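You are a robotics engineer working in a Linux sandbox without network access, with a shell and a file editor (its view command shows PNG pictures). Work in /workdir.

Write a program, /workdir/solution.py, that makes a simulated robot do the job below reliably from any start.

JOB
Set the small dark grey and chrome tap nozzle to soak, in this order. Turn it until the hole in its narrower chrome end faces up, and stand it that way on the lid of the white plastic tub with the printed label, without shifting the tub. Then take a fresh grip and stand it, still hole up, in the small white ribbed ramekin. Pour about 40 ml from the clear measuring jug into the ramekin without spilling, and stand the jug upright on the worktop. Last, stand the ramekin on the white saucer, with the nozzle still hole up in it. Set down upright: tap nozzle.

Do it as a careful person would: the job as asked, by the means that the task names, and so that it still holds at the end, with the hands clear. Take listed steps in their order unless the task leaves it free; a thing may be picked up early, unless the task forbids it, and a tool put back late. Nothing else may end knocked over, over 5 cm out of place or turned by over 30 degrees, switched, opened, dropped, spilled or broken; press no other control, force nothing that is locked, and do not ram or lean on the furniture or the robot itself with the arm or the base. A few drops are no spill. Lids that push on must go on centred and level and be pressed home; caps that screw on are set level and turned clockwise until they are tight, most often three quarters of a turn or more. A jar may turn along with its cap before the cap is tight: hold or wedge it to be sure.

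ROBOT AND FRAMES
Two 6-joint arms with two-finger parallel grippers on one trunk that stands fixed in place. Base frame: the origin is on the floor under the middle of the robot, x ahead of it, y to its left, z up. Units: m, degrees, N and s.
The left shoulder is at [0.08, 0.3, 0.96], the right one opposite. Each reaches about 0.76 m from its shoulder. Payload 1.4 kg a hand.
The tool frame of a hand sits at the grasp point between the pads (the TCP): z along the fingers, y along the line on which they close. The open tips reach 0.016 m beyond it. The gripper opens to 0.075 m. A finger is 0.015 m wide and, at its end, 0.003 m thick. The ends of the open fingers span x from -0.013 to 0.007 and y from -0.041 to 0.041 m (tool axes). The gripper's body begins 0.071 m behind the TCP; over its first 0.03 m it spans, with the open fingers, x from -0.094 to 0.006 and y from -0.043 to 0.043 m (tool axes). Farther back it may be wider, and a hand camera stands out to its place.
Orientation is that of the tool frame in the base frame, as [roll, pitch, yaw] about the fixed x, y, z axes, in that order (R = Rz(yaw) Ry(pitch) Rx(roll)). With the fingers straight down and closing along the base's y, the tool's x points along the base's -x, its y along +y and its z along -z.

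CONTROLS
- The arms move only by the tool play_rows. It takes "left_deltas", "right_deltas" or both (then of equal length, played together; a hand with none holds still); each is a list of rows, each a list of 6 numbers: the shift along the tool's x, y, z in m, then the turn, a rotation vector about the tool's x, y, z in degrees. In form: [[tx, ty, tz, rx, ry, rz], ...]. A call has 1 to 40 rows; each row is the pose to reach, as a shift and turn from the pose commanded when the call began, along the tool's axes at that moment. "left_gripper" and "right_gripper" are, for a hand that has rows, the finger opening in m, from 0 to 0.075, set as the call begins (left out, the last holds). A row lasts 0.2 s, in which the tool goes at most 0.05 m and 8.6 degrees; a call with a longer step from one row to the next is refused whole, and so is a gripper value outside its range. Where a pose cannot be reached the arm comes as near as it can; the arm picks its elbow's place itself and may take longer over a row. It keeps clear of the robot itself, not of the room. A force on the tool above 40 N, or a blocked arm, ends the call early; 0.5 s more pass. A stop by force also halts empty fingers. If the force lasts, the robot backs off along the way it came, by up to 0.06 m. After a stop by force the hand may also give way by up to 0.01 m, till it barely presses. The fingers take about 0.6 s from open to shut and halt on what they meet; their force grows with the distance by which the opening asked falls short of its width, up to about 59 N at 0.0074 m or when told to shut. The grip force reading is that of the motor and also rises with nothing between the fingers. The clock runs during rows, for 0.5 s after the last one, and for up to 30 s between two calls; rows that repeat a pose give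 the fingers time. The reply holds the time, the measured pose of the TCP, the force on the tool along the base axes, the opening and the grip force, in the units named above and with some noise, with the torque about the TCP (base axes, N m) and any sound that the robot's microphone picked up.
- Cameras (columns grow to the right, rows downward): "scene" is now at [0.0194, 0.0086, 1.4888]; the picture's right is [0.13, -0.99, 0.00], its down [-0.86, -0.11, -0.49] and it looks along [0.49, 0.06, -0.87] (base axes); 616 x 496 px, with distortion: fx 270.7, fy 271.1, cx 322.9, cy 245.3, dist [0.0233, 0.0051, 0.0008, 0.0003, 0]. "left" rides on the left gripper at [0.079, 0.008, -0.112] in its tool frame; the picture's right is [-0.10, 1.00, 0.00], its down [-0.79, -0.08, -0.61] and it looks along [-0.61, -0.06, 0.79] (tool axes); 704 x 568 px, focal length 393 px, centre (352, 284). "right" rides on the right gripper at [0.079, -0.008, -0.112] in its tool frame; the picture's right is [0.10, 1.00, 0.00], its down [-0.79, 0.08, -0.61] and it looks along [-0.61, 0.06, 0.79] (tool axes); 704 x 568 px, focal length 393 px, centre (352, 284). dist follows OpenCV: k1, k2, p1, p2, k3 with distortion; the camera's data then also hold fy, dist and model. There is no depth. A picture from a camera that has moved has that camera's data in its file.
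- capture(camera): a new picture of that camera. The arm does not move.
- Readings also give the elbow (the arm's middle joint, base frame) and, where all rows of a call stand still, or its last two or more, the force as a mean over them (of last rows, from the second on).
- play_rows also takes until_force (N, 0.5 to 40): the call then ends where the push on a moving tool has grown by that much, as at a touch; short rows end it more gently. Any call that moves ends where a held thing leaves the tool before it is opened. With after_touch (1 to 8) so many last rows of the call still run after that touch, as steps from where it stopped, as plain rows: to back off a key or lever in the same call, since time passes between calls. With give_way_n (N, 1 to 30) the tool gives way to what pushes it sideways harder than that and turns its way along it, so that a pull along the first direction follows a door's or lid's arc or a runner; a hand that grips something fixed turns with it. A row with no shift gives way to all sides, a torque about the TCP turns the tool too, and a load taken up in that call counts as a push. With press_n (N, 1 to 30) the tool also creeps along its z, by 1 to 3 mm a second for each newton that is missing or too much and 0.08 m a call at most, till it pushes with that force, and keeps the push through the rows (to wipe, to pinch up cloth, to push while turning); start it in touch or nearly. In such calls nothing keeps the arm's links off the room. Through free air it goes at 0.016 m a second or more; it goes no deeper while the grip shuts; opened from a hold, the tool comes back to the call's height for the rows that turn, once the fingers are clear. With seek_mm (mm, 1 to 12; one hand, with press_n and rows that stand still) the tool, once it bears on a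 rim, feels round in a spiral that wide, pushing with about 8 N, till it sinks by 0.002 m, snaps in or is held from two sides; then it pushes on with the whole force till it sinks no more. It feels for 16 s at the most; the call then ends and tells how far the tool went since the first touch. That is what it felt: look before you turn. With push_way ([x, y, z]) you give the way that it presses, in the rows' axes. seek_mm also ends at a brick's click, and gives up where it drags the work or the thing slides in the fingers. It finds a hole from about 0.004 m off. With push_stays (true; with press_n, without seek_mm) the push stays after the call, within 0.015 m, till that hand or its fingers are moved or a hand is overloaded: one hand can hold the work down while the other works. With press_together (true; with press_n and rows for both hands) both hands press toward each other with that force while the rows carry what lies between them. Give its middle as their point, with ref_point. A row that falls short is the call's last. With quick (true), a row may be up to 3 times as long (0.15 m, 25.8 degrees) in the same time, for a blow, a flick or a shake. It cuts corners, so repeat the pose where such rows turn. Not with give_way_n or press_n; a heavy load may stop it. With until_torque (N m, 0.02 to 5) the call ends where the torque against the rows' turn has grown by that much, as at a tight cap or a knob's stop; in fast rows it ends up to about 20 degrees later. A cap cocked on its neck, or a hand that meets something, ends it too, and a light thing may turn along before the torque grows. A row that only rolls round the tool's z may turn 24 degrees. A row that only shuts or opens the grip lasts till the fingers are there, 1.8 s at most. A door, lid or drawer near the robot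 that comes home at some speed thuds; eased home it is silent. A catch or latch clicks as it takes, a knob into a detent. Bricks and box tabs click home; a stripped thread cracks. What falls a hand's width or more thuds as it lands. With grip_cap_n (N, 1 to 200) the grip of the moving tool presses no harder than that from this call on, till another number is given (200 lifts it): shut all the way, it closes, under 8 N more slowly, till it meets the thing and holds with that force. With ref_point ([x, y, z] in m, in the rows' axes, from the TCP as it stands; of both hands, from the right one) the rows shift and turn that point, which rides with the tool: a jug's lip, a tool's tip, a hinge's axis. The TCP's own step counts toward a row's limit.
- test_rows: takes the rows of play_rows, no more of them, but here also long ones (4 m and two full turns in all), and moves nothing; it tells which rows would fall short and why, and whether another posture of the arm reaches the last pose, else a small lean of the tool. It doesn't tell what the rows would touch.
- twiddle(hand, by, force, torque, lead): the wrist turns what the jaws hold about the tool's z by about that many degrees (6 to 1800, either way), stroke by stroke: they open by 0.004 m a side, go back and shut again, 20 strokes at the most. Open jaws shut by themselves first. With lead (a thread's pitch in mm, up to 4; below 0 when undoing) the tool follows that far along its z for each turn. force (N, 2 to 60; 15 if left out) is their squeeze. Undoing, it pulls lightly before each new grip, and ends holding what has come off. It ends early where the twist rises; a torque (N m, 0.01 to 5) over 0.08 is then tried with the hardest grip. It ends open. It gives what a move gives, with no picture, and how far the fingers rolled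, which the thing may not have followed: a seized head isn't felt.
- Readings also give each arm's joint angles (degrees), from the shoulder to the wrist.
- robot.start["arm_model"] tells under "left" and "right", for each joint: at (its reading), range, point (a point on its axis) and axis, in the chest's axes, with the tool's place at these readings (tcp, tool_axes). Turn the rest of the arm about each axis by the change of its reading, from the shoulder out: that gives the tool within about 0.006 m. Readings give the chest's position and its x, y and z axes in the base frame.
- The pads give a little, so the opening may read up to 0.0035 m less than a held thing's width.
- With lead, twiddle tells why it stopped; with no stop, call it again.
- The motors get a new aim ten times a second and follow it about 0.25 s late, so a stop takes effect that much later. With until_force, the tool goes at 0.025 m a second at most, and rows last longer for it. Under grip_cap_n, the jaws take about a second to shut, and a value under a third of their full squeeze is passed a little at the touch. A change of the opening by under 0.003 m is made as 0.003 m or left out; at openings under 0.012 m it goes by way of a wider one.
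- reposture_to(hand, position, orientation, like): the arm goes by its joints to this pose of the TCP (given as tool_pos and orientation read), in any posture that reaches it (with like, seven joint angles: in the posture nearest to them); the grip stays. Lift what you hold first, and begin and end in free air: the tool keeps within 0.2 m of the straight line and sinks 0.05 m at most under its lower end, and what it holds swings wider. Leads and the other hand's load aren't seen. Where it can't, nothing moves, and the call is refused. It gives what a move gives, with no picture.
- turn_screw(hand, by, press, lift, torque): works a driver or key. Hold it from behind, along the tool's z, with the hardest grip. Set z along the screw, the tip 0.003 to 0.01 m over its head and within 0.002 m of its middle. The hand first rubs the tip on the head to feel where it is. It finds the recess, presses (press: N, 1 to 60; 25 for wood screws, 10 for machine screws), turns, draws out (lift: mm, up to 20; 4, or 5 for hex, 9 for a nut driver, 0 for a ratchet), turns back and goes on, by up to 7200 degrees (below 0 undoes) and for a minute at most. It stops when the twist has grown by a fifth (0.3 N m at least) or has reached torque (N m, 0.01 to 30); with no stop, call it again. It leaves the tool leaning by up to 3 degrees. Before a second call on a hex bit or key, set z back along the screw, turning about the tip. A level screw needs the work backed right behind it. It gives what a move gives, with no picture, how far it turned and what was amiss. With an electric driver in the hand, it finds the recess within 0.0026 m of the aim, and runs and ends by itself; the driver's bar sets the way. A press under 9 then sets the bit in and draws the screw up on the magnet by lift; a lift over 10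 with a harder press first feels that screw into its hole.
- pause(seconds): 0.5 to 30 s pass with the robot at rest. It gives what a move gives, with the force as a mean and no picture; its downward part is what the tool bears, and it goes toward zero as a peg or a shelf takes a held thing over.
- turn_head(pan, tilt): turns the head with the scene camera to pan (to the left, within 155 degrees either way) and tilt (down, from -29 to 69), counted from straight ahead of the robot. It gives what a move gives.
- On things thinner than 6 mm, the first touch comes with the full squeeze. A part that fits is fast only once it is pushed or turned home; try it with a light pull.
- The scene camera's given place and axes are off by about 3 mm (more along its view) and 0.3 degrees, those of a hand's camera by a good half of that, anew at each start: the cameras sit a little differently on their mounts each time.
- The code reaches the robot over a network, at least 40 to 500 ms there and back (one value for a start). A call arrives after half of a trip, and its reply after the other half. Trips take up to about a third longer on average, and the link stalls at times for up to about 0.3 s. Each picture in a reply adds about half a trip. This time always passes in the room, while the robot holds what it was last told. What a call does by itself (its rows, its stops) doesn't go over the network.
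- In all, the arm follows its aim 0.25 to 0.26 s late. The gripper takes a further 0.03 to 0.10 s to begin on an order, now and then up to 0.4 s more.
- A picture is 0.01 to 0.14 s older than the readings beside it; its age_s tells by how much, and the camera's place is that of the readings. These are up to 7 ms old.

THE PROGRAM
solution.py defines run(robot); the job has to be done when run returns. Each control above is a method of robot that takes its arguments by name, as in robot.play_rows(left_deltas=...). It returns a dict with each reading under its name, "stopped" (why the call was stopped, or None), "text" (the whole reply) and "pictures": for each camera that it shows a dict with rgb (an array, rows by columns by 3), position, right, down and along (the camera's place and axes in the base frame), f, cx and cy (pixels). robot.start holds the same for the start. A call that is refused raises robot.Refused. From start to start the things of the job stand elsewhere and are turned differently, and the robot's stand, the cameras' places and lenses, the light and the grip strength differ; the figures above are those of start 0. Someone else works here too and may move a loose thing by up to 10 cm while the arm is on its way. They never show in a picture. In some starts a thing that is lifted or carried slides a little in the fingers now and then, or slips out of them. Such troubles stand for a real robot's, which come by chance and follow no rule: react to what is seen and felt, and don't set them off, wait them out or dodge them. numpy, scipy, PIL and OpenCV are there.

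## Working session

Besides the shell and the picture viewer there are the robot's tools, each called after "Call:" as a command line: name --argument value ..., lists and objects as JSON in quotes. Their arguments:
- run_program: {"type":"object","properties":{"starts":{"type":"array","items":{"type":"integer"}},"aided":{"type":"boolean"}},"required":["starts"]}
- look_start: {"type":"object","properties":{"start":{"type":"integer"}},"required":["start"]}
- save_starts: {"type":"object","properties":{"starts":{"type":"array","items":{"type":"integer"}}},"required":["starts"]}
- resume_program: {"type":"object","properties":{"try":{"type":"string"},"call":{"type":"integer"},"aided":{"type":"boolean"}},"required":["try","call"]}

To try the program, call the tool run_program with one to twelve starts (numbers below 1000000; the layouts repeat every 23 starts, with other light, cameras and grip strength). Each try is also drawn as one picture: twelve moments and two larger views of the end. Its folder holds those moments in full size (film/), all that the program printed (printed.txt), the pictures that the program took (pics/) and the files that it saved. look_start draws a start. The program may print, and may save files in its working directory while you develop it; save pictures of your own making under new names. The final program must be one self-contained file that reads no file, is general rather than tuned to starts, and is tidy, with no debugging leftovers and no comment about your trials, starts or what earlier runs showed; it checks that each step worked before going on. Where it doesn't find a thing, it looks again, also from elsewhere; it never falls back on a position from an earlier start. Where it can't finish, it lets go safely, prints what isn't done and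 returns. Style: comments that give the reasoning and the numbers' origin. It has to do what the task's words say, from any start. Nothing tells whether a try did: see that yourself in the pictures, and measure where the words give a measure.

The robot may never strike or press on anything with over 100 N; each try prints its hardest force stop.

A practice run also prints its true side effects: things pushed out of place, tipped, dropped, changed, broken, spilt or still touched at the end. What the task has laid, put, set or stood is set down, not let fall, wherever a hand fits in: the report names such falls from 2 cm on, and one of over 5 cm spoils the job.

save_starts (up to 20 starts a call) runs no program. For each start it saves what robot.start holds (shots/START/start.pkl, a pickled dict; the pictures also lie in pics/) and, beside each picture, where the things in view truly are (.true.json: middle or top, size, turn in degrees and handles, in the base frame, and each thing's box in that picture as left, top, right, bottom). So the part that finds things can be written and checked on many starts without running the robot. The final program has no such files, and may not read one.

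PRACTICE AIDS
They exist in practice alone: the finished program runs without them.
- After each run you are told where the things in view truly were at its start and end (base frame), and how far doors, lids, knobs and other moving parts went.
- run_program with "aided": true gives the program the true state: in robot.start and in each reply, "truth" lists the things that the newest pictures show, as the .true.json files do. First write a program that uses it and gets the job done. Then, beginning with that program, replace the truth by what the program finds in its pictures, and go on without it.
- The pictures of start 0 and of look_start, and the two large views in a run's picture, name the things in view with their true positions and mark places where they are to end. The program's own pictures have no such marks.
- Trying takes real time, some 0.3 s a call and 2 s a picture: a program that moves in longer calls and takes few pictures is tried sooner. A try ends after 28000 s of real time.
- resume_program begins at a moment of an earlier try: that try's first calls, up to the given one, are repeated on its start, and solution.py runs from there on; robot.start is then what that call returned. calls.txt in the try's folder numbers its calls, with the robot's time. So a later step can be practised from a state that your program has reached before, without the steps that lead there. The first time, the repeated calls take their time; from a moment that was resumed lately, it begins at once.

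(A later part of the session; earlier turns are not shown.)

```bash
cd /workdir && wc -l src/*.py && cat src/p1_geom.py src/p2_view.py src/p3_shapes.py
```

```text
  166 src/p1_geom.py
  161 src/p2_view.py
  119 src/p3_shapes.py
  282 src/p4_world.py
  157 src/p4b_find.py
  380 src/p5_motion.py
  292 src/p6_nozzle.py
  131 src/p7_jug.py
  154 src/p8_pour.py
  120 src/p9_ramekin.py
 1962 total
from collections import namedtuple
from copy import copy

import cv2
import numpy as np
from scipy.ndimage import gaussian_filter1d, minimum_filter
from scipy.spatial.transform import Rotation

# ---------------------------------------------------------------- geometry
# Lengths are in m and angles in radians, in the base frame unless said otherwise.
# A pose is a 4 x 4 matrix, and most helpers take whole stacks of them.

DEG = np.pi / 180
X, Y, Z = np.eye(3)


def unit(v):
    return v / np.maximum(np.linalg.norm(v, axis=-1, keepdims=True), 1e-12)


def level(azimuth):
    """The level unit vector with that azimuth."""
    return np.stack([np.cos(azimuth), np.sin(azimuth), np.zeros_like(azimuth)], -1)


def azimuth_of(v):
    return np.arctan2(v[..., 1], v[..., 0])


def wrap(angle):
    return (angle + np.pi) % (2 * np.pi) - np.pi


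def angle_between(a, b):
    return np.arccos(np.clip((unit(a) * unit(b)).sum(-1), -1, 1))


def shift(v):
    v = np.asarray(v, float)
    pose = np.zeros(v.shape[:-1] + (4, 4)) + np.eye(4)
    pose[..., :3, 3] = v
    return pose


def turn(rotvec, about=None):
    """The turn by a rotation vector, about the origin or about a given point."""
    rotvec = np.asarray(rotvec, float)
    pose = shift(0 * rotvec)
    matrices = Rotation.from_rotvec(rotvec.reshape(-1, 3)).as_matrix()
    pose[..., :3, :3] = matrices.reshape(rotvec.shape + (3,))
    return pose if about is None else shift(about) @ pose @ shift(-np.asarray(about))


def spin(axis, angle, about=None):
    return turn(np.asarray(angle, float)[..., None] * axis, about)


def rotvec_of(pose):
    rotvec = Rotation.from_matrix(pose[..., :3, :3].reshape(-1, 3, 3)).as_rotvec()
    return rotvec.reshape(pose.shape[:-2] + (3,))


def origin(pose):
    return pose[..., :3, 3]


def inverse(pose):
    back = shift(0 * origin(pose))
    back[..., :3, :3] = np.swapaxes(pose[..., :3, :3], -1, -2)
    return back @ shift(-origin(pose))


def carry(pose, points):
    """Points (n x 3) given in the frame of the pose, as seen from outside it."""
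    return np.asarray(points) @ np.swapaxes(pose[..., :3, :3], -1, -2) + pose[..., None, :3, 3]


def nudge(pose, six):
    """The pose shifted by six[:3] and turned about its own origin by six[3:]."""
    return shift(six[..., :3]) @ turn(six[..., 3:], origin(pose)) @ pose


def difference(pose, other):
    """The six numbers that nudge `other` onto `pose`."""
    return np.concatenate([origin(pose) - origin(other), rotvec_of(pose @ inverse(other))], -1)


def blend(start, end, count):
    """Poses along the straight way from start to end, both included; the way is the last stack axis."""
    six = difference(end, start)[..., None, :] * np.linspace(0, 1, count)[:, None]
    return nudge(start[..., None, :, :], six)


def raised_by(height, pose):
    return shift(np.asarray(height, float)[..., None] * Z) @ pose


def drawn_back(distance, tool):
    return tool @ shift(-np.asarray(distance, float)[..., None] * Z)


def grid(*axes):
    """All combinations of the given values, one flat array for each."""
    return [a.ravel() for a in np.meshgrid(*axes, indexing="ij")]


def pointing(azimuth, pitch, roll=0.0):
    """The tool's orientation: pitch 0 is straight down; at roll 0 the camera is on the low side."""
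    return spin(Z, azimuth) @ spin(Y, np.pi - np.asarray(pitch)) @ spin(Z, roll)


# ---------------------------------------------------------------- kinematics
# Sizes as robot.start["arm_model"] gives them with the arm stretched out ahead.
# The left arm is the mirror image of the right one, so a sign tells them apart.

SIDE = {"left": 1.0, "right": -1.0}
JOINTS = [0, 1, 3, 4, 5, 6]  # the third of the seven readings is a dummy
LOWEST = np.array([-148, -88, 2, -88, 2, -118]) * DEG
HIGHEST = np.array([173, 118, 175, 88, 178, 118]) * DEG
SHOULDER_OFFSET, UPPER_ARM, WRIST_LINK = 0.02, 0.264, 0.074
FOREARM = np.array([0.245, 0.0, 0.06])
WRIST_TO_TCP = np.array([0.044, 0.0, 0.1663])  # tool axes


def arm_base(hand):
    return np.array([0.06, 0.3 * SIDE[hand], 0.96])


def forward(hand, q):
    """The tool's pose, and the places of the elbow and the two wrist joints."""
    sign = -SIDE[hand]
    q = np.moveaxis(q, -1, 0)
    elbow = (shift(arm_base(hand)) @ spin(Z, sign * q[0]) @ shift(SHOULDER_OFFSET * X)
             @ spin(Y, q[1]) @ shift(UPPER_ARM * Z))
    forearm_end = elbow @ spin(Y, q[2] - np.pi / 2) @ shift(FOREARM)
    wrist = forearm_end @ spin(Y, q[3]) @ shift(WRIST_LINK * X)
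    tool = (wrist @ spin(Z, sign * (np.pi / 2 - q[4])) @ spin(X, sign * q[5])
            @ spin(Y, np.pi / 2) @ shift(WRIST_TO_TCP))
    return tool, np.stack([origin(elbow), origin(forearm_end), origin(wrist)], -2)


def backward(hand, tool):
    """Joint angles with the elbow up, and how much farther the arm could stretch (below 0: too far)."""
    sign = -SIDE[hand]
    wrist = origin(tool @ shift(-WRIST_TO_TCP)) - arm_base(hand)
    heading = azimuth_of(wrist)
    local = spin(Z, -heading) @ tool
    fingers = local[..., :3, 2]
    pitch = np.arctan2(-fingers[..., 2], fingers[..., 0])
    pitch = np.where(pitch < -np.pi / 2, pitch + 2 * np.pi, pitch)
    yaw = np.arcsin(np.clip(fingers[..., 1], -1, 1))
    rest = spin(Z, -yaw) @ spin(Y, -pitch) @ local
    roll = np.arctan2(rest[..., 2, 1], rest[..., 1, 1])
    ahead = np.hypot(wrist[..., 0], wrist[..., 1]) - SHOULDER_OFFSET - WRIST_LINK * np.cos(pitch)
    above = wrist[..., 2] + WRIST_LINK * np.sin(pitch)
    span, forearm = np.hypot(ahead, above), np.linalg.norm(FOREARM)
    cosine = (span ** 2 - UPPER_ARM ** 2 - forearm ** 2) / (2 * UPPER_ARM * forearm)
    bend = np.arccos(np.clip(cosine, -1, 1))
    shoulder = (np.arctan2(ahead, above)
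                - np.arctan2(forearm * np.sin(bend), UPPER_ARM + forearm * np.cos(bend)))
    elbow = bend + np.arctan2(FOREARM[2], FOREARM[0])
    q = [sign * heading, shoulder, elbow, pitch - shoulder - elbow + np.pi / 2,
         np.pi / 2 - sign * yaw, sign * roll]
    return np.stack(q, -1), UPPER_ARM + forearm - span


# ---------------------------------------------------------------- pictures
# Everything is measured in one way: a model's outline is drawn into the picture, the nearest
# edges are sought across it, and the model's numbers are moved until the two agree.

def sample(image, uv):
    """The image's values at pixel places, interpolated."""
    flat = np.clip(uv, -9, 9999).astype(np.float32).reshape(-1, 2)
    rows = -(-len(flat) // 1024)  # remap takes at most 32767 places a row
    table = np.resize(flat, (max(rows, 1), 1024, 2))
    values = cv2.remap(image, table, None, cv2.INTER_LINEAR, borderMode=cv2.BORDER_CONSTANT)
    return values.reshape((-1,) + image.shape[2:])[:len(flat)].reshape(uv.shape[:-1] + image.shape[2:])


def blur(image, sigma):
    return cv2.GaussianBlur(image, (0, 0), sigma)


def circle(radius, height, count=120):
    return radius * level(np.arange(count) * 2 * np.pi / count) + height * Z


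def solid(rings):
    """Points on a body of revolution that is given as (radius, height) pairs."""
    return np.vstack([circle(*ring) for ring in rings])


def across(tangents):
    return unit(np.stack([tangents[:, 1], -tangents[:, 0]], -1))


class View:
    """One picture. `given` is the camera's pose as told, `pose` the best estimate of it."""

    def __init__(self, camera, picture):
        self.camera = camera
        self.rgb = picture["rgb"].astype(np.float32)
        self.grey = blur(self.rgb.mean(2), 0.7)
        self.given = shift(picture["position"])
        axes = np.array([picture["right"], picture["down"], picture["along"]]).T
        self.given[:3, :3] = Rotation.from_matrix(axes).as_matrix()
        self.pose = self.given
        self.focal = np.array([picture["f"], picture.get("fy", picture["f"])])
        self.middle = np.array([picture["cx"], picture["cy"]]) - 0.5  # pixel centres are whole numbers
        self.distortion = picture.get("dist", np.zeros(5))
        self.free = np.zeros(self.grey.shape, np.uint8)  # 1 where nothing of the robot is in the way
        self.free[4:-4, 4:-4] = 1

    def project(self, points, pose=None):
        local = carry(inverse(self.pose if pose is None else pose), points)
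        x, y = np.moveaxis(np.clip(local[..., :2] / np.maximum(local[..., 2:], 1e-3), -3, 3), -1, 0)
        k1, k2, p1, p2, k3 = self.distortion
        r2 = x * x + y * y
        radial = 1 + r2 * (k1 + r2 * (k2 + r2 * k3))
        bent = [x * radial + 2 * p1 * x * y + p2 * (r2 + 2 * x * x),
                y * radial + 2 * p2 * x * y + p1 * (r2 + 2 * y * y)]
        return np.stack(bent, -1) * self.focal + self.middle

    def in_front(self, points):
        return bool((carry(inverse(self.pose), points)[:, 2] > 0.015).all())

    def cover(self, points, margin=0, pose=None):
        """A mask of the picture's part that a convex body covers, widened by a margin in pixels."""
        mask = np.zeros_like(self.free)
        pose = self.pose if pose is None else pose
        points = points[carry(inverse(pose), points)[:, 2] > 0.005]
        if len(points) > 2:
            hull = cv2.convexHull(np.round(self.project(points, pose)).astype(np.int32))
            cv2.fillConvexPoly(mask, hull, 1)
            if margin:
                cv2.polylines(mask, [hull], True, int(margin > 0), 2 * abs(margin))
        return mask

    def outline(self, points, pose, camera=None):
        """Evenly spaced points on a convex body's silhouette, in its own frame, with outward normals."""
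        uv = self.project(carry(pose, points), camera)
        corners = cv2.convexHull(uv.astype(np.float32), returnPoints=False)[:, 0]
        corners = np.append(corners, corners[0])
        sides = np.diff(uv[corners], axis=0)
        walked = np.append(0, np.cumsum(np.linalg.norm(sides, axis=1) + 1e-9))
        stops = np.linspace(0, walked[-1], int(np.clip(walked[-1] / 4, 32, 200)), endpoint=False)
        side = np.searchsorted(walked, stops, "right") - 1
        part = ((stops - walked[side]) / np.diff(walked)[side])[:, None]
        return points[corners[side]] * (1 - part) + points[corners[side + 1]] * part, across(sides[side])

    def edges(self, uv, normals, reach, kind):
        """Offset and strength of the best edge across each point, the nearer ones preferred.

        kind: "light" or "dark" for a body lighter or darker than its ground, "either", or "line"
        for a thin light line. Strength is in grey levels.
        """
        steps = np.arange(-reach - 3, reach + 3.1, 0.5)
        along = np.stack([-normals[:, 1], normals[:, 0]], -1)[:, None]
        places = uv[:, None] + normals[:, None] * steps[:, None]
        cut = sum(sample(self.grey, places + side * along) for side in (-1.2, 0, 1.2)) / 3
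        if kind == "line":
            response = cut[:, 6:-6] - (cut[:, :-12] + cut[:, 12:]) / 2 - np.abs(cut[:, :-12] - cut[:, 12:]) / 4
        else:
            fall = cut[:, 4:-8] - cut[:, 8:-4]
            response = {"light": fall, "dark": -fall, "either": np.abs(fall)}[kind]
        steps = steps[6:-6]
        response = response * (sample(self.free, places[:, 6:-6]) > 0)
        best = np.clip((response * np.exp(-0.5 * (steps / reach) ** 2)).argmax(1), 1, len(steps) - 2)
        before, peak, after = (response[np.arange(len(uv)), best + k] for k in (-1, 0, 1))
        fine = np.clip((before - after) / np.minimum(2 * (before - 2 * peak + after), -1e-6), -1, 1)
        return steps[best] + 0.5 * fine, peak


class Trace:
    """Outline points of one thing in one view; pixels(x) tells where they fall for the numbers x."""

    def __init__(self, name, view, pixels, normals, kind, contrast=10.0, within=1.3):
        self.name, self.view, self.pixels, self.normals = name, view, pixels, normals
        self.kind, self.contrast, self.within = kind, contrast, within


def fit(traces, start, covariance, reaches, mean=None):
    """Fit numbers x, with a Gaussian prior, so that the outlines traces(x) lie on edges.

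    The search narrows through `reaches` (pixels). Returns x, its covariance, and for each traced
    thing how many points were in view and how many of them ended on an edge.
    """
    x = np.array(start, float)
    mean = x.copy() if mean is None else mean
    prior = np.linalg.inv(covariance)
    information, support = prior, {}
    for reach in reaches:
        parts = [t for t in traces(x) if len(t.normals)]
        if not parts:
            return x, np.linalg.inv(information), {}
        found = [t.view.edges(t.pixels(x), t.normals, reach, t.kind) for t in parts]
        strong = np.concatenate([strength > t.contrast for t, (_, strength) in zip(parts, found)])

        def depths(numbers):
            return np.concatenate([(t.pixels(numbers) * t.normals).sum(1) for t in parts])

        here = depths(x)
        goal = here + np.concatenate([offset for offset, _ in found])
        slope = np.array([(depths(x + 1e-5 * e) - here) / 1e-5 for e in np.eye(len(x))]).T
        step = np.zeros(len(x))
        scale = max(reach / 4, 0.7)
        for _ in range(5):
            # Cauchy weights shed wrong edges. Neighbouring points err alike, so each counts as
            # no better than 1.5 px, though it is found to a fifth of a pixel.
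            miss = here + slope @ step - goal
            weight = strong / (1 + (miss / scale) ** 2) / max(scale, 1.5) ** 2
            information = slope.T @ (slope * weight[:, None]) + prior
            step -= np.linalg.solve(information, slope.T @ (weight * miss) + prior @ (x + step - mean))
        within = np.concatenate([np.full(len(t.normals), t.within) for t in parts])
        hits = strong & (np.abs(depths(x + step) - goal) < within)
        x = x + step
        names = np.concatenate([[t.name] * len(t.normals) for t in parts])
        support = {t.name: (int((names == t.name).sum()), int(hits[names == t.name].sum())) for t in parts}
    return x, np.linalg.inv(information), support


def share(support, name, least=20):
    """The share of a thing's outline that lay on edges; 0 if too little of it was in view."""
    points, hits = support.get(name, (0, 0))
    return hits / max(points, least)


# ---------------------------------------------------------------- shapes
# Sizes were measured by fitting outlines to close pictures of the things and of the hand.

WORKTOP = 0.85

# The white things, as (radius, height) rings of their silhouettes; the last ring is the top edge.
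RINGS = {
    "bowl": [(0.0349, 0.0), (0.0603, 0.0318), (0.0949, 0.083), (0.0945, 0.0845)],
    "tub": [(0.0411, 0.0007), (0.0473, 0.0797), (0.0479, 0.0924), (0.0468, 0.0941)],
    "ramekin": [(0.0429, 0.0009), (0.0452, 0.0438), (0.0449, 0.0453)],
    "saucer": [(0.0752, 0.0183), (0.0747, 0.0195)],
}
BODIES = {name: solid(rings) for name, rings in RINGS.items()}

# The jug's frame has x toward the handle. Its rim is a circle that bulges out into the spout.
JUG_HEIGHT, JUG_RADIUS, JUG_FOOT, SPOUT, SPOUT_WIDTH = 0.144, 0.0584, 0.049, 0.0118, 17.3 * DEG
AROUND = np.arange(-180, 180, 3) * DEG
JUG_RIM = (level(AROUND + np.pi) * (JUG_RADIUS + SPOUT * np.exp(-(AROUND / SPOUT_WIDTH) ** 2))[:, None]
           + JUG_HEIGHT * Z)
LIP = np.array([-JUG_RADIUS - SPOUT, 0.0, JUG_HEIGHT])
HANDLE = np.array([(0.07, 0, 0.134), (0.085, 0, 0.132)] + [(0.094, 0, z) for z in np.arange(0.04, 0.125, 0.016)])

# The nozzle's frame has z from the middle of the grey spray face to the hole. Its convex parts are
# the grey band, the chrome cone and neck, and the thread.
NOZZLE_PARTS = [solid(rings) for rings in (
    [(0.0183, 0.0), (0.0198, 0.0015), (0.0198, 0.016), (0.0192, 0.0165)],
    [(0.0185, 0.0165), (0.0185, 0.021), (0.0128, 0.036)],
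    [(0.0128, 0.036), (0.0128, 0.043)],
    [(0.0145, 0.0425), (0.016, 0.0435), (0.016, 0.056), (0.015, 0.057)])]
NOZZLE_LENGTH = 0.057
LOOPS = {"hole": (circle(0.0099, NOZZLE_LENGTH, 40), "dark"), "rim": (circle(0.0452, 0.0445, 60), "light")}
LYING = shift(0.0187 * Z) @ spin(Y, 95.5 * DEG) @ shift(-0.029 * Z)  # resting on its band and its thread
RAMEKIN_INSIDE = 0.038
SEATS = {"bowl": 0.007, "tub": 0.095, "ramekin": 0.008, "saucer": 0.006}  # how high each bears a thing

BODIES["nozzle"] = np.vstack(NOZZLE_PARTS)
BODIES["jug"] = np.vstack([JUG_RIM, circle(JUG_FOOT, 0.0)])

# A finger's corners in the tool frame, y counted outward from its pad: the outer edge from the
# tip to the shoulder, the inner edge from the tip to the root, and the tip's other corner.
FINGER = np.array([(0.0061, 0.0025, 0.0159), (0.0082, 0.0061, -0.0138), (0.0079, 0.0201, -0.0468),
                   (-0.005, 0.0, 0.0163), (-0.0263, 0.0003, -0.0098), (-0.0535, 0.0025, -0.0395),
                   (0.0052, 0.0, 0.016)])
FINGER_ROOT = np.array([(0.008, 0.0, -0.071), (0.008, 0.024, -0.071),
                        (-0.07, 0.0, -0.071), (-0.07, 0.024, -0.071)])
PALM = np.stack(grid([-0.094, 0.004], [-0.046, 0.046], [-0.1, -0.064]), -1)
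OPEN = 0.075


def finger(gap, side, corners=FINGER):
    return (corners + gap / 2 * Y) * [1, side, 1]


def hand_parts(gap):
    """The convex parts of a hand that its camera sees."""
    return [PALM] + [finger(gap, side, np.vstack([FINGER, FINGER_ROOT])) for side in (-1, 1)]


# ---- for keeping clear: things are what lies under a profile, the robot and its load are balls

def distance_table(profile):
    """Signed distance from a round thing, by millimetres of height (rows) and of radius (columns)."""
    inside = np.zeros((400, 400), np.uint8)
    corners = [(0, 0)] + profile + [(profile[-1][0], 0)]
    cv2.fillPoly(inside, [np.round(np.array(corners) * 1000).astype(np.int32)], 1)
    outward, inward = (cv2.distanceTransform(m, cv2.DIST_L2, cv2.DIST_MASK_PRECISE) for m in (1 - inside, inside))
    return (outward - inward) / 1000


PROFILES = {
    "bowl": [(0, 0.007), (0.029, 0.007), (0.056, 0.033), (0.091, 0.085), (0.095, 0.085)],
    "tub": [(0, 0.095), (0.048, 0.095)],
    "ramekin": [(0, 0.008), (0.036, 0.008), (0.04, 0.046), (0.045, 0.046)],
    "saucer": [(0, 0.006), (0.04, 0.007), (0.075, 0.02)],
    "jug": [(0, 0.04), (0.05, 0.04), (0.057, 0.145), (0.06, 0.145)],
    "handle": [(0, 0.14), (0.013, 0.14)],
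    "nozzle": [(0, NOZZLE_LENGTH), (0.017, NOZZLE_LENGTH), (0.017, 0.025), (0.02, 0.02)],
}
DISTANCES = {name: distance_table(profile) for name, profile in PROFILES.items()}


def balls(centres, radius):
    centres = np.reshape(centres, (-1, 3))
    return np.column_stack([centres, np.full(len(centres), radius)])


def hand_balls(gap):
    """A hand as balls (x, y, z, radius) in the tool frame: fingers, palm, motor, camera and its stalk."""
    z = np.linspace(0.016, -0.064, 11)
    thickness = np.interp(-z, [-0.016, 0.014, 0.047, 0.064], [0.003, 0.007, 0.02, 0.022])
    back = np.linspace(-0.006, -0.094, 11)  # the hollow back of a finger counts as filled
    front = np.full(len(z), 0.007)
    sections = [(front, 0 * z), (front, thickness), (back, 0 * z), (back, thickness), ((back + front) / 2, thickness)]
    skin = np.vstack([np.column_stack([x, y, z]) for x, y in sections])
    return np.vstack([balls([finger(gap, side, skin) for side in (-1, 1)], 0.0),
                      balls(np.stack(grid([-0.078, -0.044, -0.01], [-0.028, 0, 0.028], [-0.087]), -1), 0.018),
                      balls([(-0.044, 0, -0.125)], 0.034), balls([(-0.083, 0, -0.113)], 0.018),
                      balls([(0.086, -0.008, -0.118), (0.086, 0.008, -0.118)], 0.018),
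                      balls([(x, 0, -0.121) for x in (0.0, 0.02, 0.04, 0.06)], 0.008)])


def arm_balls(joints):
    """The forearm and the wrist as balls, from the places of their joints."""
    elbow, forearm_end, wrist = np.moveaxis(joints, -2, 0)
    centres = [elbow + part * (forearm_end - elbow) for part in (0, 0.25, 0.5, 0.75, 1)] + [wrist]
    return np.stack(centres, -2), np.full(6, 0.042)


LOADS = {
    "nozzle": np.vstack([balls(circle(0.017, 0.003, 8), 0.003), balls([(0, 0, 0.042)], 0.016)]),
    "ramekin": balls([circle(0.04, z, 16) for z in (0.005, 0.04)], 0.005),
    "jug": np.vstack([balls([circle(np.interp(z, [0, JUG_HEIGHT], [JUG_FOOT, JUG_RADIUS]) - 0.003, z, 16)
                             for z in np.linspace(0.003, JUG_HEIGHT - 0.003, 6)], 0.003),
                      balls(LIP, 0.001), balls(HANDLE, 0.01)]),
}
# Weight (N) and height of the middle of weight, as reckoned from how far each makes an arm sag.
WEIGHTS = {"nozzle": (0.5, 0.025), "ramekin": (2.0, 0.02), "jug": (3.0, 0.045)}
```

```bash
cd /workdir && cat src/p4_world.py src/p4b_find.py
```

```text
# ---------------------------------------------------------------- where everything is
# The readings of an arm are off by degrees, but in an orderly way: each joint has an offset, the
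# arm's foot and its camera sit a little askew. One Kalman filter holds these errors together with
# the places of the things, so that every picture of a white thing also tells where the hand is.

JOINT_SPREAD = np.array([1.0, 1.0, 1.0, 3.0, 1.5, 2.5]) * DEG
JOINT_PLAY = 0.12 * DEG  # how much an offset changes from one posture to the next
SEEN, FOUND = 0.6, 0.75  # the share of an outline that must lie on edges, at a known place and at a new one


def six(length, angle):
    return np.repeat([length, angle], 3)


def loop_normals(uv):
    return across(np.roll(uv, -1, 0) - np.roll(uv, 1, 0))


def outline_of(name, view, pose, camera=None):
    """What to seek of a thing: points in its own frame, their normals, the kind of edge and its least contrast."""
    if name == "jug":  # clear plastic shows little but its rim, as a thin light line
        return JUG_RIM, loop_normals(view.project(carry(pose, JUG_RIM), camera)), "line", 5.0
    if name in LOOPS:
        loop, kind = LOOPS[name]
        return loop, -loop_normals(view.project(carry(pose, loop), camera)), kind, 8.0
    if name in RINGS:
        points, normals = view.outline(BODIES[name], pose, camera)
        real = (np.abs(points[:, 2] - 0.06) > 0.019) | (name != "tub")  # the hull bridges the lid's overhang
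        return points[real], normals[real], "light", 10.0
    # The nozzle's cone mirrors its ground, so only the band and the thread have sure edges.
    whole = sum(view.cover(carry(pose, part[::3]), 0, camera) for part in NOZZLE_PARTS)
    points, normals = map(np.vstack, zip(*(view.outline(NOZZLE_PARTS[k], pose, camera) for k in (0, -1))))
    outer = sample(whole, view.project(carry(pose, points), camera) + 2 * normals) == 0
    return points[outer], normals[outer], "either", 8.0


class World:
    def __init__(self, mounts):
        self.mounts = mounts  # each hand camera's nominal pose in its tool frame
        spreads = {"scene": six(0.005, 0.4 * DEG)}
        for hand in SIDE:
            spreads[hand, "joints"] = JOINT_SPREAD
            spreads[hand, "foot"] = six(0.008, 0.5 * DEG)
            spreads[hand, "camera"] = six(0.002, 0.2 * DEG)
        for name in BODIES:
            spreads[name] = np.array([0.1, 0.1, 1.0])  # x, y and the turn about the upright
        ends = np.cumsum([len(s) for s in spreads.values()])
        self.slot = {key: np.arange(end - len(s), end) for (key, s), end in zip(spreads.items(), ends)}
        self.x = np.zeros(ends[-1])
        self.covariance = np.diag(np.concatenate(list(spreads.values())) ** 2)
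        self.floor = {}  # the height on which each thing stands; held and unfound things have none
        self.host = None  # the white thing that bears the nozzle, if any
        self.lying = True  # whether the nozzle lies on its side

    # ---- what the state means

    def foot(self, hand, x):
        return nudge(shift(arm_base(hand)), x[self.slot[hand, "foot"]]) @ shift(-arm_base(hand))

    def arm(self, hand, q, x=None):
        """The true pose of the tool, and the true places of the joints, at the readings q."""
        x = self.x if x is None else x
        tool, joints = forward(hand, q + x[self.slot[hand, "joints"]])
        return self.foot(hand, x) @ tool, carry(self.foot(hand, x), joints)

    def readings_for(self, hand, tool):
        q, slack = backward(hand, inverse(self.foot(hand, self.x)) @ tool)
        return q - self.x[self.slot[hand, "joints"]], slack

    def mount(self, hand, x=None):
        return nudge(self.mounts[hand], (self.x if x is None else x)[self.slot[hand, "camera"]])

    def camera(self, view, x):
        if view.camera == "scene":
            return nudge(view.given, x[self.slot["scene"]])
        return self.arm(view.camera, view.q, x)[0] @ self.mount(view.camera, x)

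    def standing(self, name, place):
        """A thing's pose at a place (x, y and its turn)."""
        place = np.asarray(place)
        pose = shift(place * [1, 1, 0] + self.floor.get(name, WORKTOP) * Z) @ spin(Z, place[..., 2])
        if name != "nozzle" or not self.lying:
            return pose
        if self.host:  # in a dish its band and its thread, 4 cm apart, may ride up the slope
            ends = carry(pose, [-0.02 * X, 0.02 * X])[..., :2] - self.where(self.host)[:2]
            reach = np.linalg.norm(ends, axis=-1) + 0.006  # a round end meets a slope before its middle does
            band, thread = np.moveaxis(np.interp(reach, *zip(*PROFILES[self.host])) - SEATS[self.host], -1, 0)
            pose = raised_by((band + thread) / 2, pose) @ spin(Y, np.arctan2(band - thread, 0.04))
        return pose @ LYING

    def pose(self, name):
        return self.standing(name, self.x[self.slot[name]])

    def feature(self, name):
        """What a thing is known by."""
        if name == "nozzle" and self.host == "ramekin" and not self.lying:
            return "hole"  # the ramekin's wall hides most of the rest
        if name == "ramekin" and self.floor.get(name, WORKTOP) > WORKTOP:
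            return "rim"  # white on the white saucer, only this stands out
        return name

    def where(self, name):
        return origin(self.pose(name))

    def put(self, name, place, floor=WORKTOP):
        """Start a thing's place anew, as good to about 2 cm."""
        slot = self.slot[name]
        if name == self.host:  # the nozzle rides along
            self.x[self.slot["nozzle"][:2]] += place[:2] - self.x[slot[:2]]
            self.floor["nozzle"] = floor + SEATS[name]
        self.x[slot[:len(place)]] = place
        self.covariance[slot] = self.covariance[:, slot] = 0
        self.covariance[slot, slot] = np.array([0.02, 0.02, 0.3]) ** 2
        self.floor[name] = floor

    def leave(self, name, pose, floor):
        """A thing has left the hand in this pose."""
        if name == "nozzle":
            self.lying = pose[2, 2] < 0.7
            pose = pose @ inverse(LYING) if self.lying else pose
        self.put(name, [*pose[:2, 3], azimuth_of(pose[:3, 0])], floor)

    def supposing(self, name, floor, **facts):
        """A copy in which a thing stands at the given height, for trying places out."""
        other = copy(self)
        vars(other).update(facts, floor={**self.floor, name: floor})
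        return other

    def loosen(self, key, spread):
        self.covariance[self.slot[key], self.slot[key]] += spread ** 2

    # ---- keeping clear

    def room(self, centres, radii, ignore=()):
        """The least distance of balls (the last stack axis) from the worktop and the things on it."""
        obstacles = [(name, self.where(name)) for name in self.floor if name not in ignore]
        if "jug" in dict(obstacles):
            obstacles += [("handle", p) for p in carry(self.pose("jug"), [-0.058 * X, 0.07 * X, 0.088 * X])]
        distance = centres[..., 2] - WORKTOP + ("worktop" in ignore)
        for name, foot in obstacles:
            offset = centres - foot
            row, column = (np.clip(np.round(v * 1000), 0, 399).astype(int)
                           for v in (offset[..., 2], np.hypot(offset[..., 0], offset[..., 1])))
            distance = np.minimum(distance, DISTANCES[name][row, column])
        return (distance - radii).min(-1)

    def ease(self, hand, tool):
        """How far poses stay within the arm's limits, in radians; a centimetre of reach counts as 10 degrees."""
        q, slack = self.readings_for(hand, tool)
        return np.minimum(np.minimum(q - LOWEST, HIGHEST - q).min(-1), slack * 1000 * DEG)

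    # ---- learning from pictures

    def expect(self, measure):
        """What the numbers measure(x) should be, how they depend on the state, and how sure that is."""
        mean = measure(self.x)
        slope = np.array([(measure(self.x + 1e-5 * e) - mean) / 1e-5 for e in np.eye(len(self.x))]).T
        return mean, slope, slope @ self.covariance @ slope.T + 1e-8 * np.eye(len(mean))

    def absorb(self, expected, fitted, certainty):
        mean, slope, spread = expected
        gain = self.covariance @ slope.T @ np.linalg.inv(spread)
        self.x = self.x + gain @ (fitted - mean)
        self.covariance = self.covariance - gain @ (spread - certainty) @ gain.T

    def see_fingers(self, view, gap):
        """Learn how a camera sits on its hand, from the open fingers before a plain ground."""
        hand = view.camera
        edges = []
        for side in (-1, 1):
            corners = finger(gap, side)
            for a, b, outward, count in ((0, 1, 1, 8), (1, 2, 1, 8), (3, 4, -1, 8), (4, 5, -1, 6), (6, 0, 1, 2)):
                edges.append((corners[a] + np.linspace(0.2, 0.8, count)[:, None] * (corners[b] - corners[a]),
                              outward * side))
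        points = np.vstack([line for line, _ in edges])
        normals = np.vstack([across(np.gradient(view.project(line, self.mounts[hand]), axis=0)) * sign
                             for line, sign in edges])
        trace = Trace("fingers", view, lambda z: view.project(points, nudge(self.mounts[hand], z)), normals, "dark")
        expected = self.expect(lambda x: x[self.slot[hand, "camera"]])
        z, certainty, support = fit(lambda z: [trace], expected[0], expected[2], (20, 14, 9, 5, 3, 3))
        if share(support, "fingers") > SEEN:
            self.absorb(expected, z, certainty)
        return share(support, "fingers")

    def traces(self, view, names, z):
        """The outlines of things for z = (the camera's nudge, then the place of each thing)."""
        camera = nudge(view.pose, z[:6])
        poses = {name: self.pose(name) for name in self.floor}
        poses.update({name: self.standing(name, z[6 + 3 * k:9 + 3 * k]) for k, name in enumerate(names)})
        covers = {name: view.cover(carry(pose, BODIES[name][::4]), 4, camera) for name, pose in poses.items()}
        far = {name: np.linalg.norm(origin(pose) - origin(camera)) for name, pose in poses.items()}
        result = []
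        for k, name in enumerate(names):
            points, normals, kind, contrast = outline_of(self.feature(name), view, poses[name], camera)
            placed = carry(poses[name], points)
            uv = view.project(placed, camera)
            clear = sample(view.free, uv) > 0
            for other, cover in covers.items():
                if name == "nozzle" and other == self.host:  # what is below the host's rim shows only through it
                    top = carry(poses[other], circle(*RINGS[other][-1]))
                    clear &= (placed[:, 2] > top[0, 2]) | (sample(view.cover(top, -3, camera), uv) > 0)
                elif other == name or (self.feature(name), other) == ("rim", "saucer"):
                    continue
                elif far[other] < far[name] or name in RINGS and other != "jug":
                    clear &= sample(cover, uv) == 0  # hidden, or white before a light ground

            def pixels(z, k=k, name=name, points=points[clear]):
                return view.project(carry(self.standing(name, z[6 + 3 * k:9 + 3 * k]), points), nudge(view.pose, z[:6]))

            # The shapes are good to 0.8 mm, but the ramekin may stand 3 degrees aslant in the saucer's well.
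            within = max(1.3, (0.002 if self.feature(name) == "rim" else 0.0008) * view.focal[0] / far[name])
            result.append(Trace(name, view, pixels, normals[clear], kind, contrast, within))
        return result

    def in_view(self, view, name):
        top = carry(self.pose(name), BODIES[name][-120::5] if name != "jug" else JUG_RIM[::5])
        sight = origin(view.pose) - top.mean(0)
        # A flat view shows a rim as a mere line, which will do only for a solid thing close by.
        telling = unit(sight)[2] > 0.3 or name == "nozzle" or name != "jug" and np.linalg.norm(sight) < 0.2
        return telling and view.in_front(top) and sample(view.free, view.project(top)).sum() >= 5

    def aim(self, view, names):
        """A first guess at a hand camera's nudge: the turn about the wrist that suits the edges best."""
        z = np.concatenate([np.zeros(6)] + [self.x[self.slot[name]] for name in names])
        smooth = blur(np.log(view.grey + 20), 3)
        slopes = np.dstack([np.gradient(smooth, axis=1), np.gradient(smooth, axis=0)])
        slopes *= cv2.erode(view.free, np.ones((9, 9), np.uint8))[..., None]
        outlines = [view.outline(BODIES[name], self.pose(name)) for name in names]
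        points = np.vstack([carry(self.pose(name), p[::3]) for name, (p, _) in zip(names, outlines)])
        normals = np.vstack([n[::3] for _, n in outlines])
        steps = np.arange(-8, 8.1, 1.0) * DEG
        turns = np.stack(grid(steps, steps, steps), -1)
        poses = turn(turns, origin(self.arm(view.camera, view.q)[0] @ shift(-WRIST_TO_TCP))) @ view.pose
        score = np.clip(-(sample(slopes, view.project(points, poses)) * normals).sum(-1), -0.06, 0.06).sum(-1)
        score *= np.exp(-0.5 * (turns ** 2).sum(1) / (12 * DEG) ** 2)
        return difference(poses[score.argmax()], view.pose)

    def match(self, view, names, nudged, slack, reaches):
        """Fit the camera and the named things, each allowed to lie off its place by a further `slack`."""
        def measure(x):
            return np.concatenate([difference(self.camera(view, x), view.pose)] + [x[self.slot[n]] for n in names])

        mean, _, spread = expected = self.expect(measure)
        spread = spread + np.diag([0] * 6 + [slack ** 2] * 3 * len(names))
        start = np.append(nudged, mean[6:])
        z, certainty, support = fit(lambda z: self.traces(view, names, z), start, spread, reaches, mean)
        return expected, z, certainty, support

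    def see(self, view, also=None):
        """Learn from the white things in a picture, and from one more.

        Returns, for each of them that enough is in view of, whether it is where it should be.
        """
        if view.camera != "scene":
            self.loosen((view.camera, "joints"), JOINT_PLAY)
        view.pose = self.camera(view, self.x)
        names = [name for name in self.floor if (name in RINGS or name == also) and self.in_view(view, name)]
        if not names:
            return {}
        spread = self.expect(lambda x: difference(self.camera(view, x), view.pose))[2]
        unsure = np.trace(spread[3:, 3:]) > (1.5 * DEG) ** 2
        nudged = self.aim(view, [name for name in names if name in RINGS] or names) if unsure else np.zeros(6)

        # First let each thing go where its edges are, so that one that was moved can't mislead.
        (mean, _, _), z, certainty, support = self.match(view, names, nudged, 0 if unsure else 0.01, (20, 12, 7, 4, 3))
        seen = []
        for k, name in enumerate(names):
            place = slice(6 + 3 * k, 8 + 3 * k)
            moved = np.linalg.norm(z[place] - mean[place]) > 0.004 + 2 * np.sqrt(np.trace(certainty[place, place]))
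            if share(support, name, 50 if moved else 20) > (FOUND if moved else SEEN):
                seen.append(name)
                if moved:
                    self.put(name, z[6 + 3 * k:9 + 3 * k], self.floor[name])
        if seen:
            expected, z, certainty, closer = self.match(view, seen, z[:6], 0.0, (12, 6, 3, 3))
            seen = [name for name in seen if share(closer, name) > SEEN]
        if seen:
            self.absorb(expected, z, certainty)
            view.pose = self.camera(view, self.x)
        return {name: name in seen for name in support if name in seen or support[name][0] >= 30}


# ---------------------------------------------------------------- finding things
# An outline is swept over many places for a rough score; the best few are then fitted properly.

def places_about(middle, half, step):
    """A level grid of places; `half` is its half width, or a pair of them."""
    x, y = grid(*(np.arange(-h, h + step / 2, step) for h in np.broadcast_to(half, 2)))
    return middle + np.column_stack([x, y, 0 * x])


def pixel_size(view, point):
    return np.linalg.norm(point - origin(view.pose)) / view.focal[0]


def slopes(view, sigma):
    """Steps in brightness as a field of gradients, scaled so that a doubling gives about 0.3."""
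    smooth = blur(np.log(view.grey + 20), sigma) * sigma
    return np.dstack([np.gradient(smooth, axis=1), np.gradient(smooth, axis=0)]) * view.free[..., None]


def ridges(view, sigma):
    """Thin light lines as a field that gives their strength when dotted with squares(normal)."""
    down, right = np.gradient(blur(np.log(view.grey + 20), sigma))
    field = -sigma ** 2 * np.dstack([np.gradient(right, axis=1), np.gradient(right, axis=0), np.gradient(down, axis=0)])
    return field * (view.free / (1 + (sigma * np.hypot(down, right) / 0.06) ** 2))[..., None]  # a step is no line


def squares(normals):
    x, y = np.moveaxis(normals, -1, 0)
    return np.stack([x * x, 2 * x * y, y * y], -1)


def sweep(view, field, points, weights, poses, cap, shape=np.positive):
    """The mean response of an outline in each pose; the cap keeps a few strong edges from winning."""
    responses = ((sample(field, view.project(carry(chunk, points))) * weights).sum(-1)
                 for chunk in np.array_split(poses, len(poses) // 10000 + 1))
    return np.concatenate([np.clip(shape(response) / cap, -1, 1).mean(-1) for response in responses])


def peaks(places, score, count, apart):
    score, found = score.copy(), []
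    for _ in range(count):
        found.append(places[score.argmax()])
        score[np.linalg.norm(places - found[-1], axis=1) < apart] = -np.inf
    return found


def find_white(world, view, name, middle, half):
    """Seek a white thing about a point, and at that point's height. Returns its place, or None."""
    step = 0.004
    places = places_about(middle, half, step)
    for other in set(world.floor) & set(RINGS) - {name}:
        if world.floor[other] == middle[2]:  # it can't stand inside another
            apart = RINGS[name][0][0] + RINGS[other][0][0] - 0.01
            places = places[np.linalg.norm(places - world.where(other), axis=1) > apart]
    world = world.supposing(name, middle[2])
    top = circle(*RINGS[name][-1], 32)
    field = slopes(view, max(1.2, 0.7 * step / pixel_size(view, middle)))
    score = sweep(view, field, top, loop_normals(view.project(top + middle)), shift(places), 0.2)
    best = FOUND, None
    for place in peaks(places, score, 6, 0.02):
        if not view.in_front(top + place):
            continue
        start = np.append(np.zeros(6), place)
        spread = np.diag(np.append(six(0.002, 0.1 * DEG), [0.01] * 3) ** 2)
        z, _, support = fit(lambda z: world.traces(view, [name], z), start, spread, (8, 5, 3, 3))
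        if share(support, name, 26) > best[0]:
            best = share(support, name, 26), z[6:8]
    return best[1]


def find_nozzle(world, view, host, middle, half, lying):
    """Seek the nozzle about a point of what bears it. Returns its best place, with the share of it that fits."""
    step = 0.002
    places = places_about(middle, half, step) * [1, 1, 0]
    if host:
        places = places[np.linalg.norm((places - middle)[:, :2], axis=1) <= half]
    field = slopes(view, max(1.0, 0.6 * step / pixel_size(view, middle)))
    world = world.supposing("nozzle", middle[2], host=host, lying=lying)
    turns = np.arange(-180, 180, 10) * DEG if lying else np.zeros(1)
    scores = []
    for angle in turns:
        pose = world.standing("nozzle", np.append(middle[:2], angle))
        points, normals, _, _ = outline_of(world.feature("nozzle"), view, pose)
        every = slice(None, None, len(points) // 40 + 1)
        poses = world.standing("nozzle", places + angle * Z)
        scores.append(sweep(view, field, points[every], normals[every], poses, 0.1, np.abs))
    # A turn counts as the way that it moves the nozzle's ends.
    trials = np.vstack([np.column_stack([places[:, :2], np.tile(0.02 * level(a)[:2], (len(places), 1))]) for a in turns])
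    best, white = (0.0, None), np.percentile(view.grey[view.free > 0], 95)
    for trial in peaks(trials, np.concatenate(scores), 6, 0.008):
        start = np.concatenate([np.zeros(6), trial[:2], [azimuth_of(trial[2:])]])
        spread = np.diag(np.append(six(0.0005, 0.05 * DEG), [0.004, 0.004, 0.15]) ** 2)
        z, _, support = fit(lambda z: world.traces(view, ["nozzle"], z), start, spread, (6, 4, 3, 3))
        # The lines of an empty white vessel may fit as well, but the nozzle is under half as bright.
        part = LOOPS["hole"][0] if world.feature("nozzle") == "hole" else BODIES["nozzle"][::4]
        inside = view.grey[view.cover(carry(world.standing("nozzle", z[6:]), part)) & view.free > 0]
        if share(support, "nozzle", 36) > best[0] and np.mean(inside < 0.7 * white) > 0.5:
            best = share(support, "nozzle", 36), z[6:]
    return best


def fit_hold(traces, name, slide, swing):
    """The nudge, in tool axes, that puts a held thing's outline on edges; None if there is none.

    The thing can only slide and swing in the pads' plane. That is tried, in the given steps, if it
    isn't about where it was.
    """
    def fitted(steps):
        start = steps * six(slide, swing)
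        z, _, support = fit(traces, start, np.diag(six(0.002, 1.2 * DEG) ** 2), (9, 6, 4, 3))
        return share(support, name, 50) - 0.04 * np.linalg.norm(steps), z  # among equals the nearest wins

    fits, z = fitted(np.zeros(6))
    if DEBUG: print('  hold', name, z[:3] * 1e3, z[3:] / DEG, round(fits, 2))
    if fits < FOUND:
        tries = np.stack(grid(range(-2, 3), [0], range(-2, 3), [0], range(-1, 2), [0]), -1)
        fits, z = max(map(fitted, tries), key=lambda result: result[0])
        if DEBUG: print('  hold wide', z[:3] * 1e3, z[3:] / DEG, round(fits, 2))
    return z if fits > SEEN - 0.05 else None


DEBUG = True


def find_jug(world, view, middle, half):
    """Seek the jug by its rim. Returns its best place, the share of the rim that fits, and that of the spout."""
    step = 0.0025
    places = places_about(middle, half, step)
    field = ridges(view, max(0.9, 0.6 * step / pixel_size(view, middle + JUG_HEIGHT * Z)))
    for name in set(world.floor) & set(RINGS):  # white rims would outshine it
        field *= 1 - view.cover(carry(world.pose(name), BODIES[name][::4]), 3)[..., None]
        places = places[np.linalg.norm((places - world.where(name))[:, :2], axis=1) > JUG_FOOT + RINGS[name][0][0]]
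    ring = circle(JUG_RADIUS, JUG_HEIGHT, 48)
    score = sweep(view, field, ring, squares(loop_normals(view.project(ring + middle))), shift(places), 0.02)

    def lines(poses, points):
        uv = view.project(carry(poses, points))
        normals = across(np.gradient(uv, axis=1).reshape(-1, 2)).reshape(uv.shape)
        return np.clip((sample(field, uv) * squares(normals)).sum(-1), -0.03, 0.03).mean(-1)

    turns = np.arange(-180, 180, 4) * DEG
    spout = JUG_RIM[np.abs(AROUND) < 1.3 * SPOUT_WIDTH]
    spread = np.diag(np.append(six(0.0005, 0.05 * DEG), [0.004, 0.004, 0.1]) ** 2)
    best = None, 0.0, 0.0
    for place in peaks(places, score, 4, 0.015):
        # The spout is where the line bulges out, and where it is missing from the circle.
        poses = shift(place) @ spin(Z, turns)
        votes = lines(poses, spout) - lines(poses, unit(spout * [1, 1, 0]) * JUG_RADIUS + JUG_HEIGHT * Z)
        for heading in peaks(level(turns), votes, 2, 0.5):
            start = np.concatenate([np.zeros(6), place[:2], [azimuth_of(heading)]])
            z, _, support = fit(lambda z: world.traces(view, ["jug"], z), start, spread, (5, 3, 3))
            if share(support, "jug", 80) > best[1]:
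                pose = world.standing("jug", z[6:])
                uv = view.project(carry(pose, spout))
                offset, strength = view.edges(uv, across(np.gradient(uv, axis=0)), 3, "line")
                best = z[6:], share(support, "jug", 80), np.mean((np.abs(offset) < 1.5) & (strength > 5))
    return best
```

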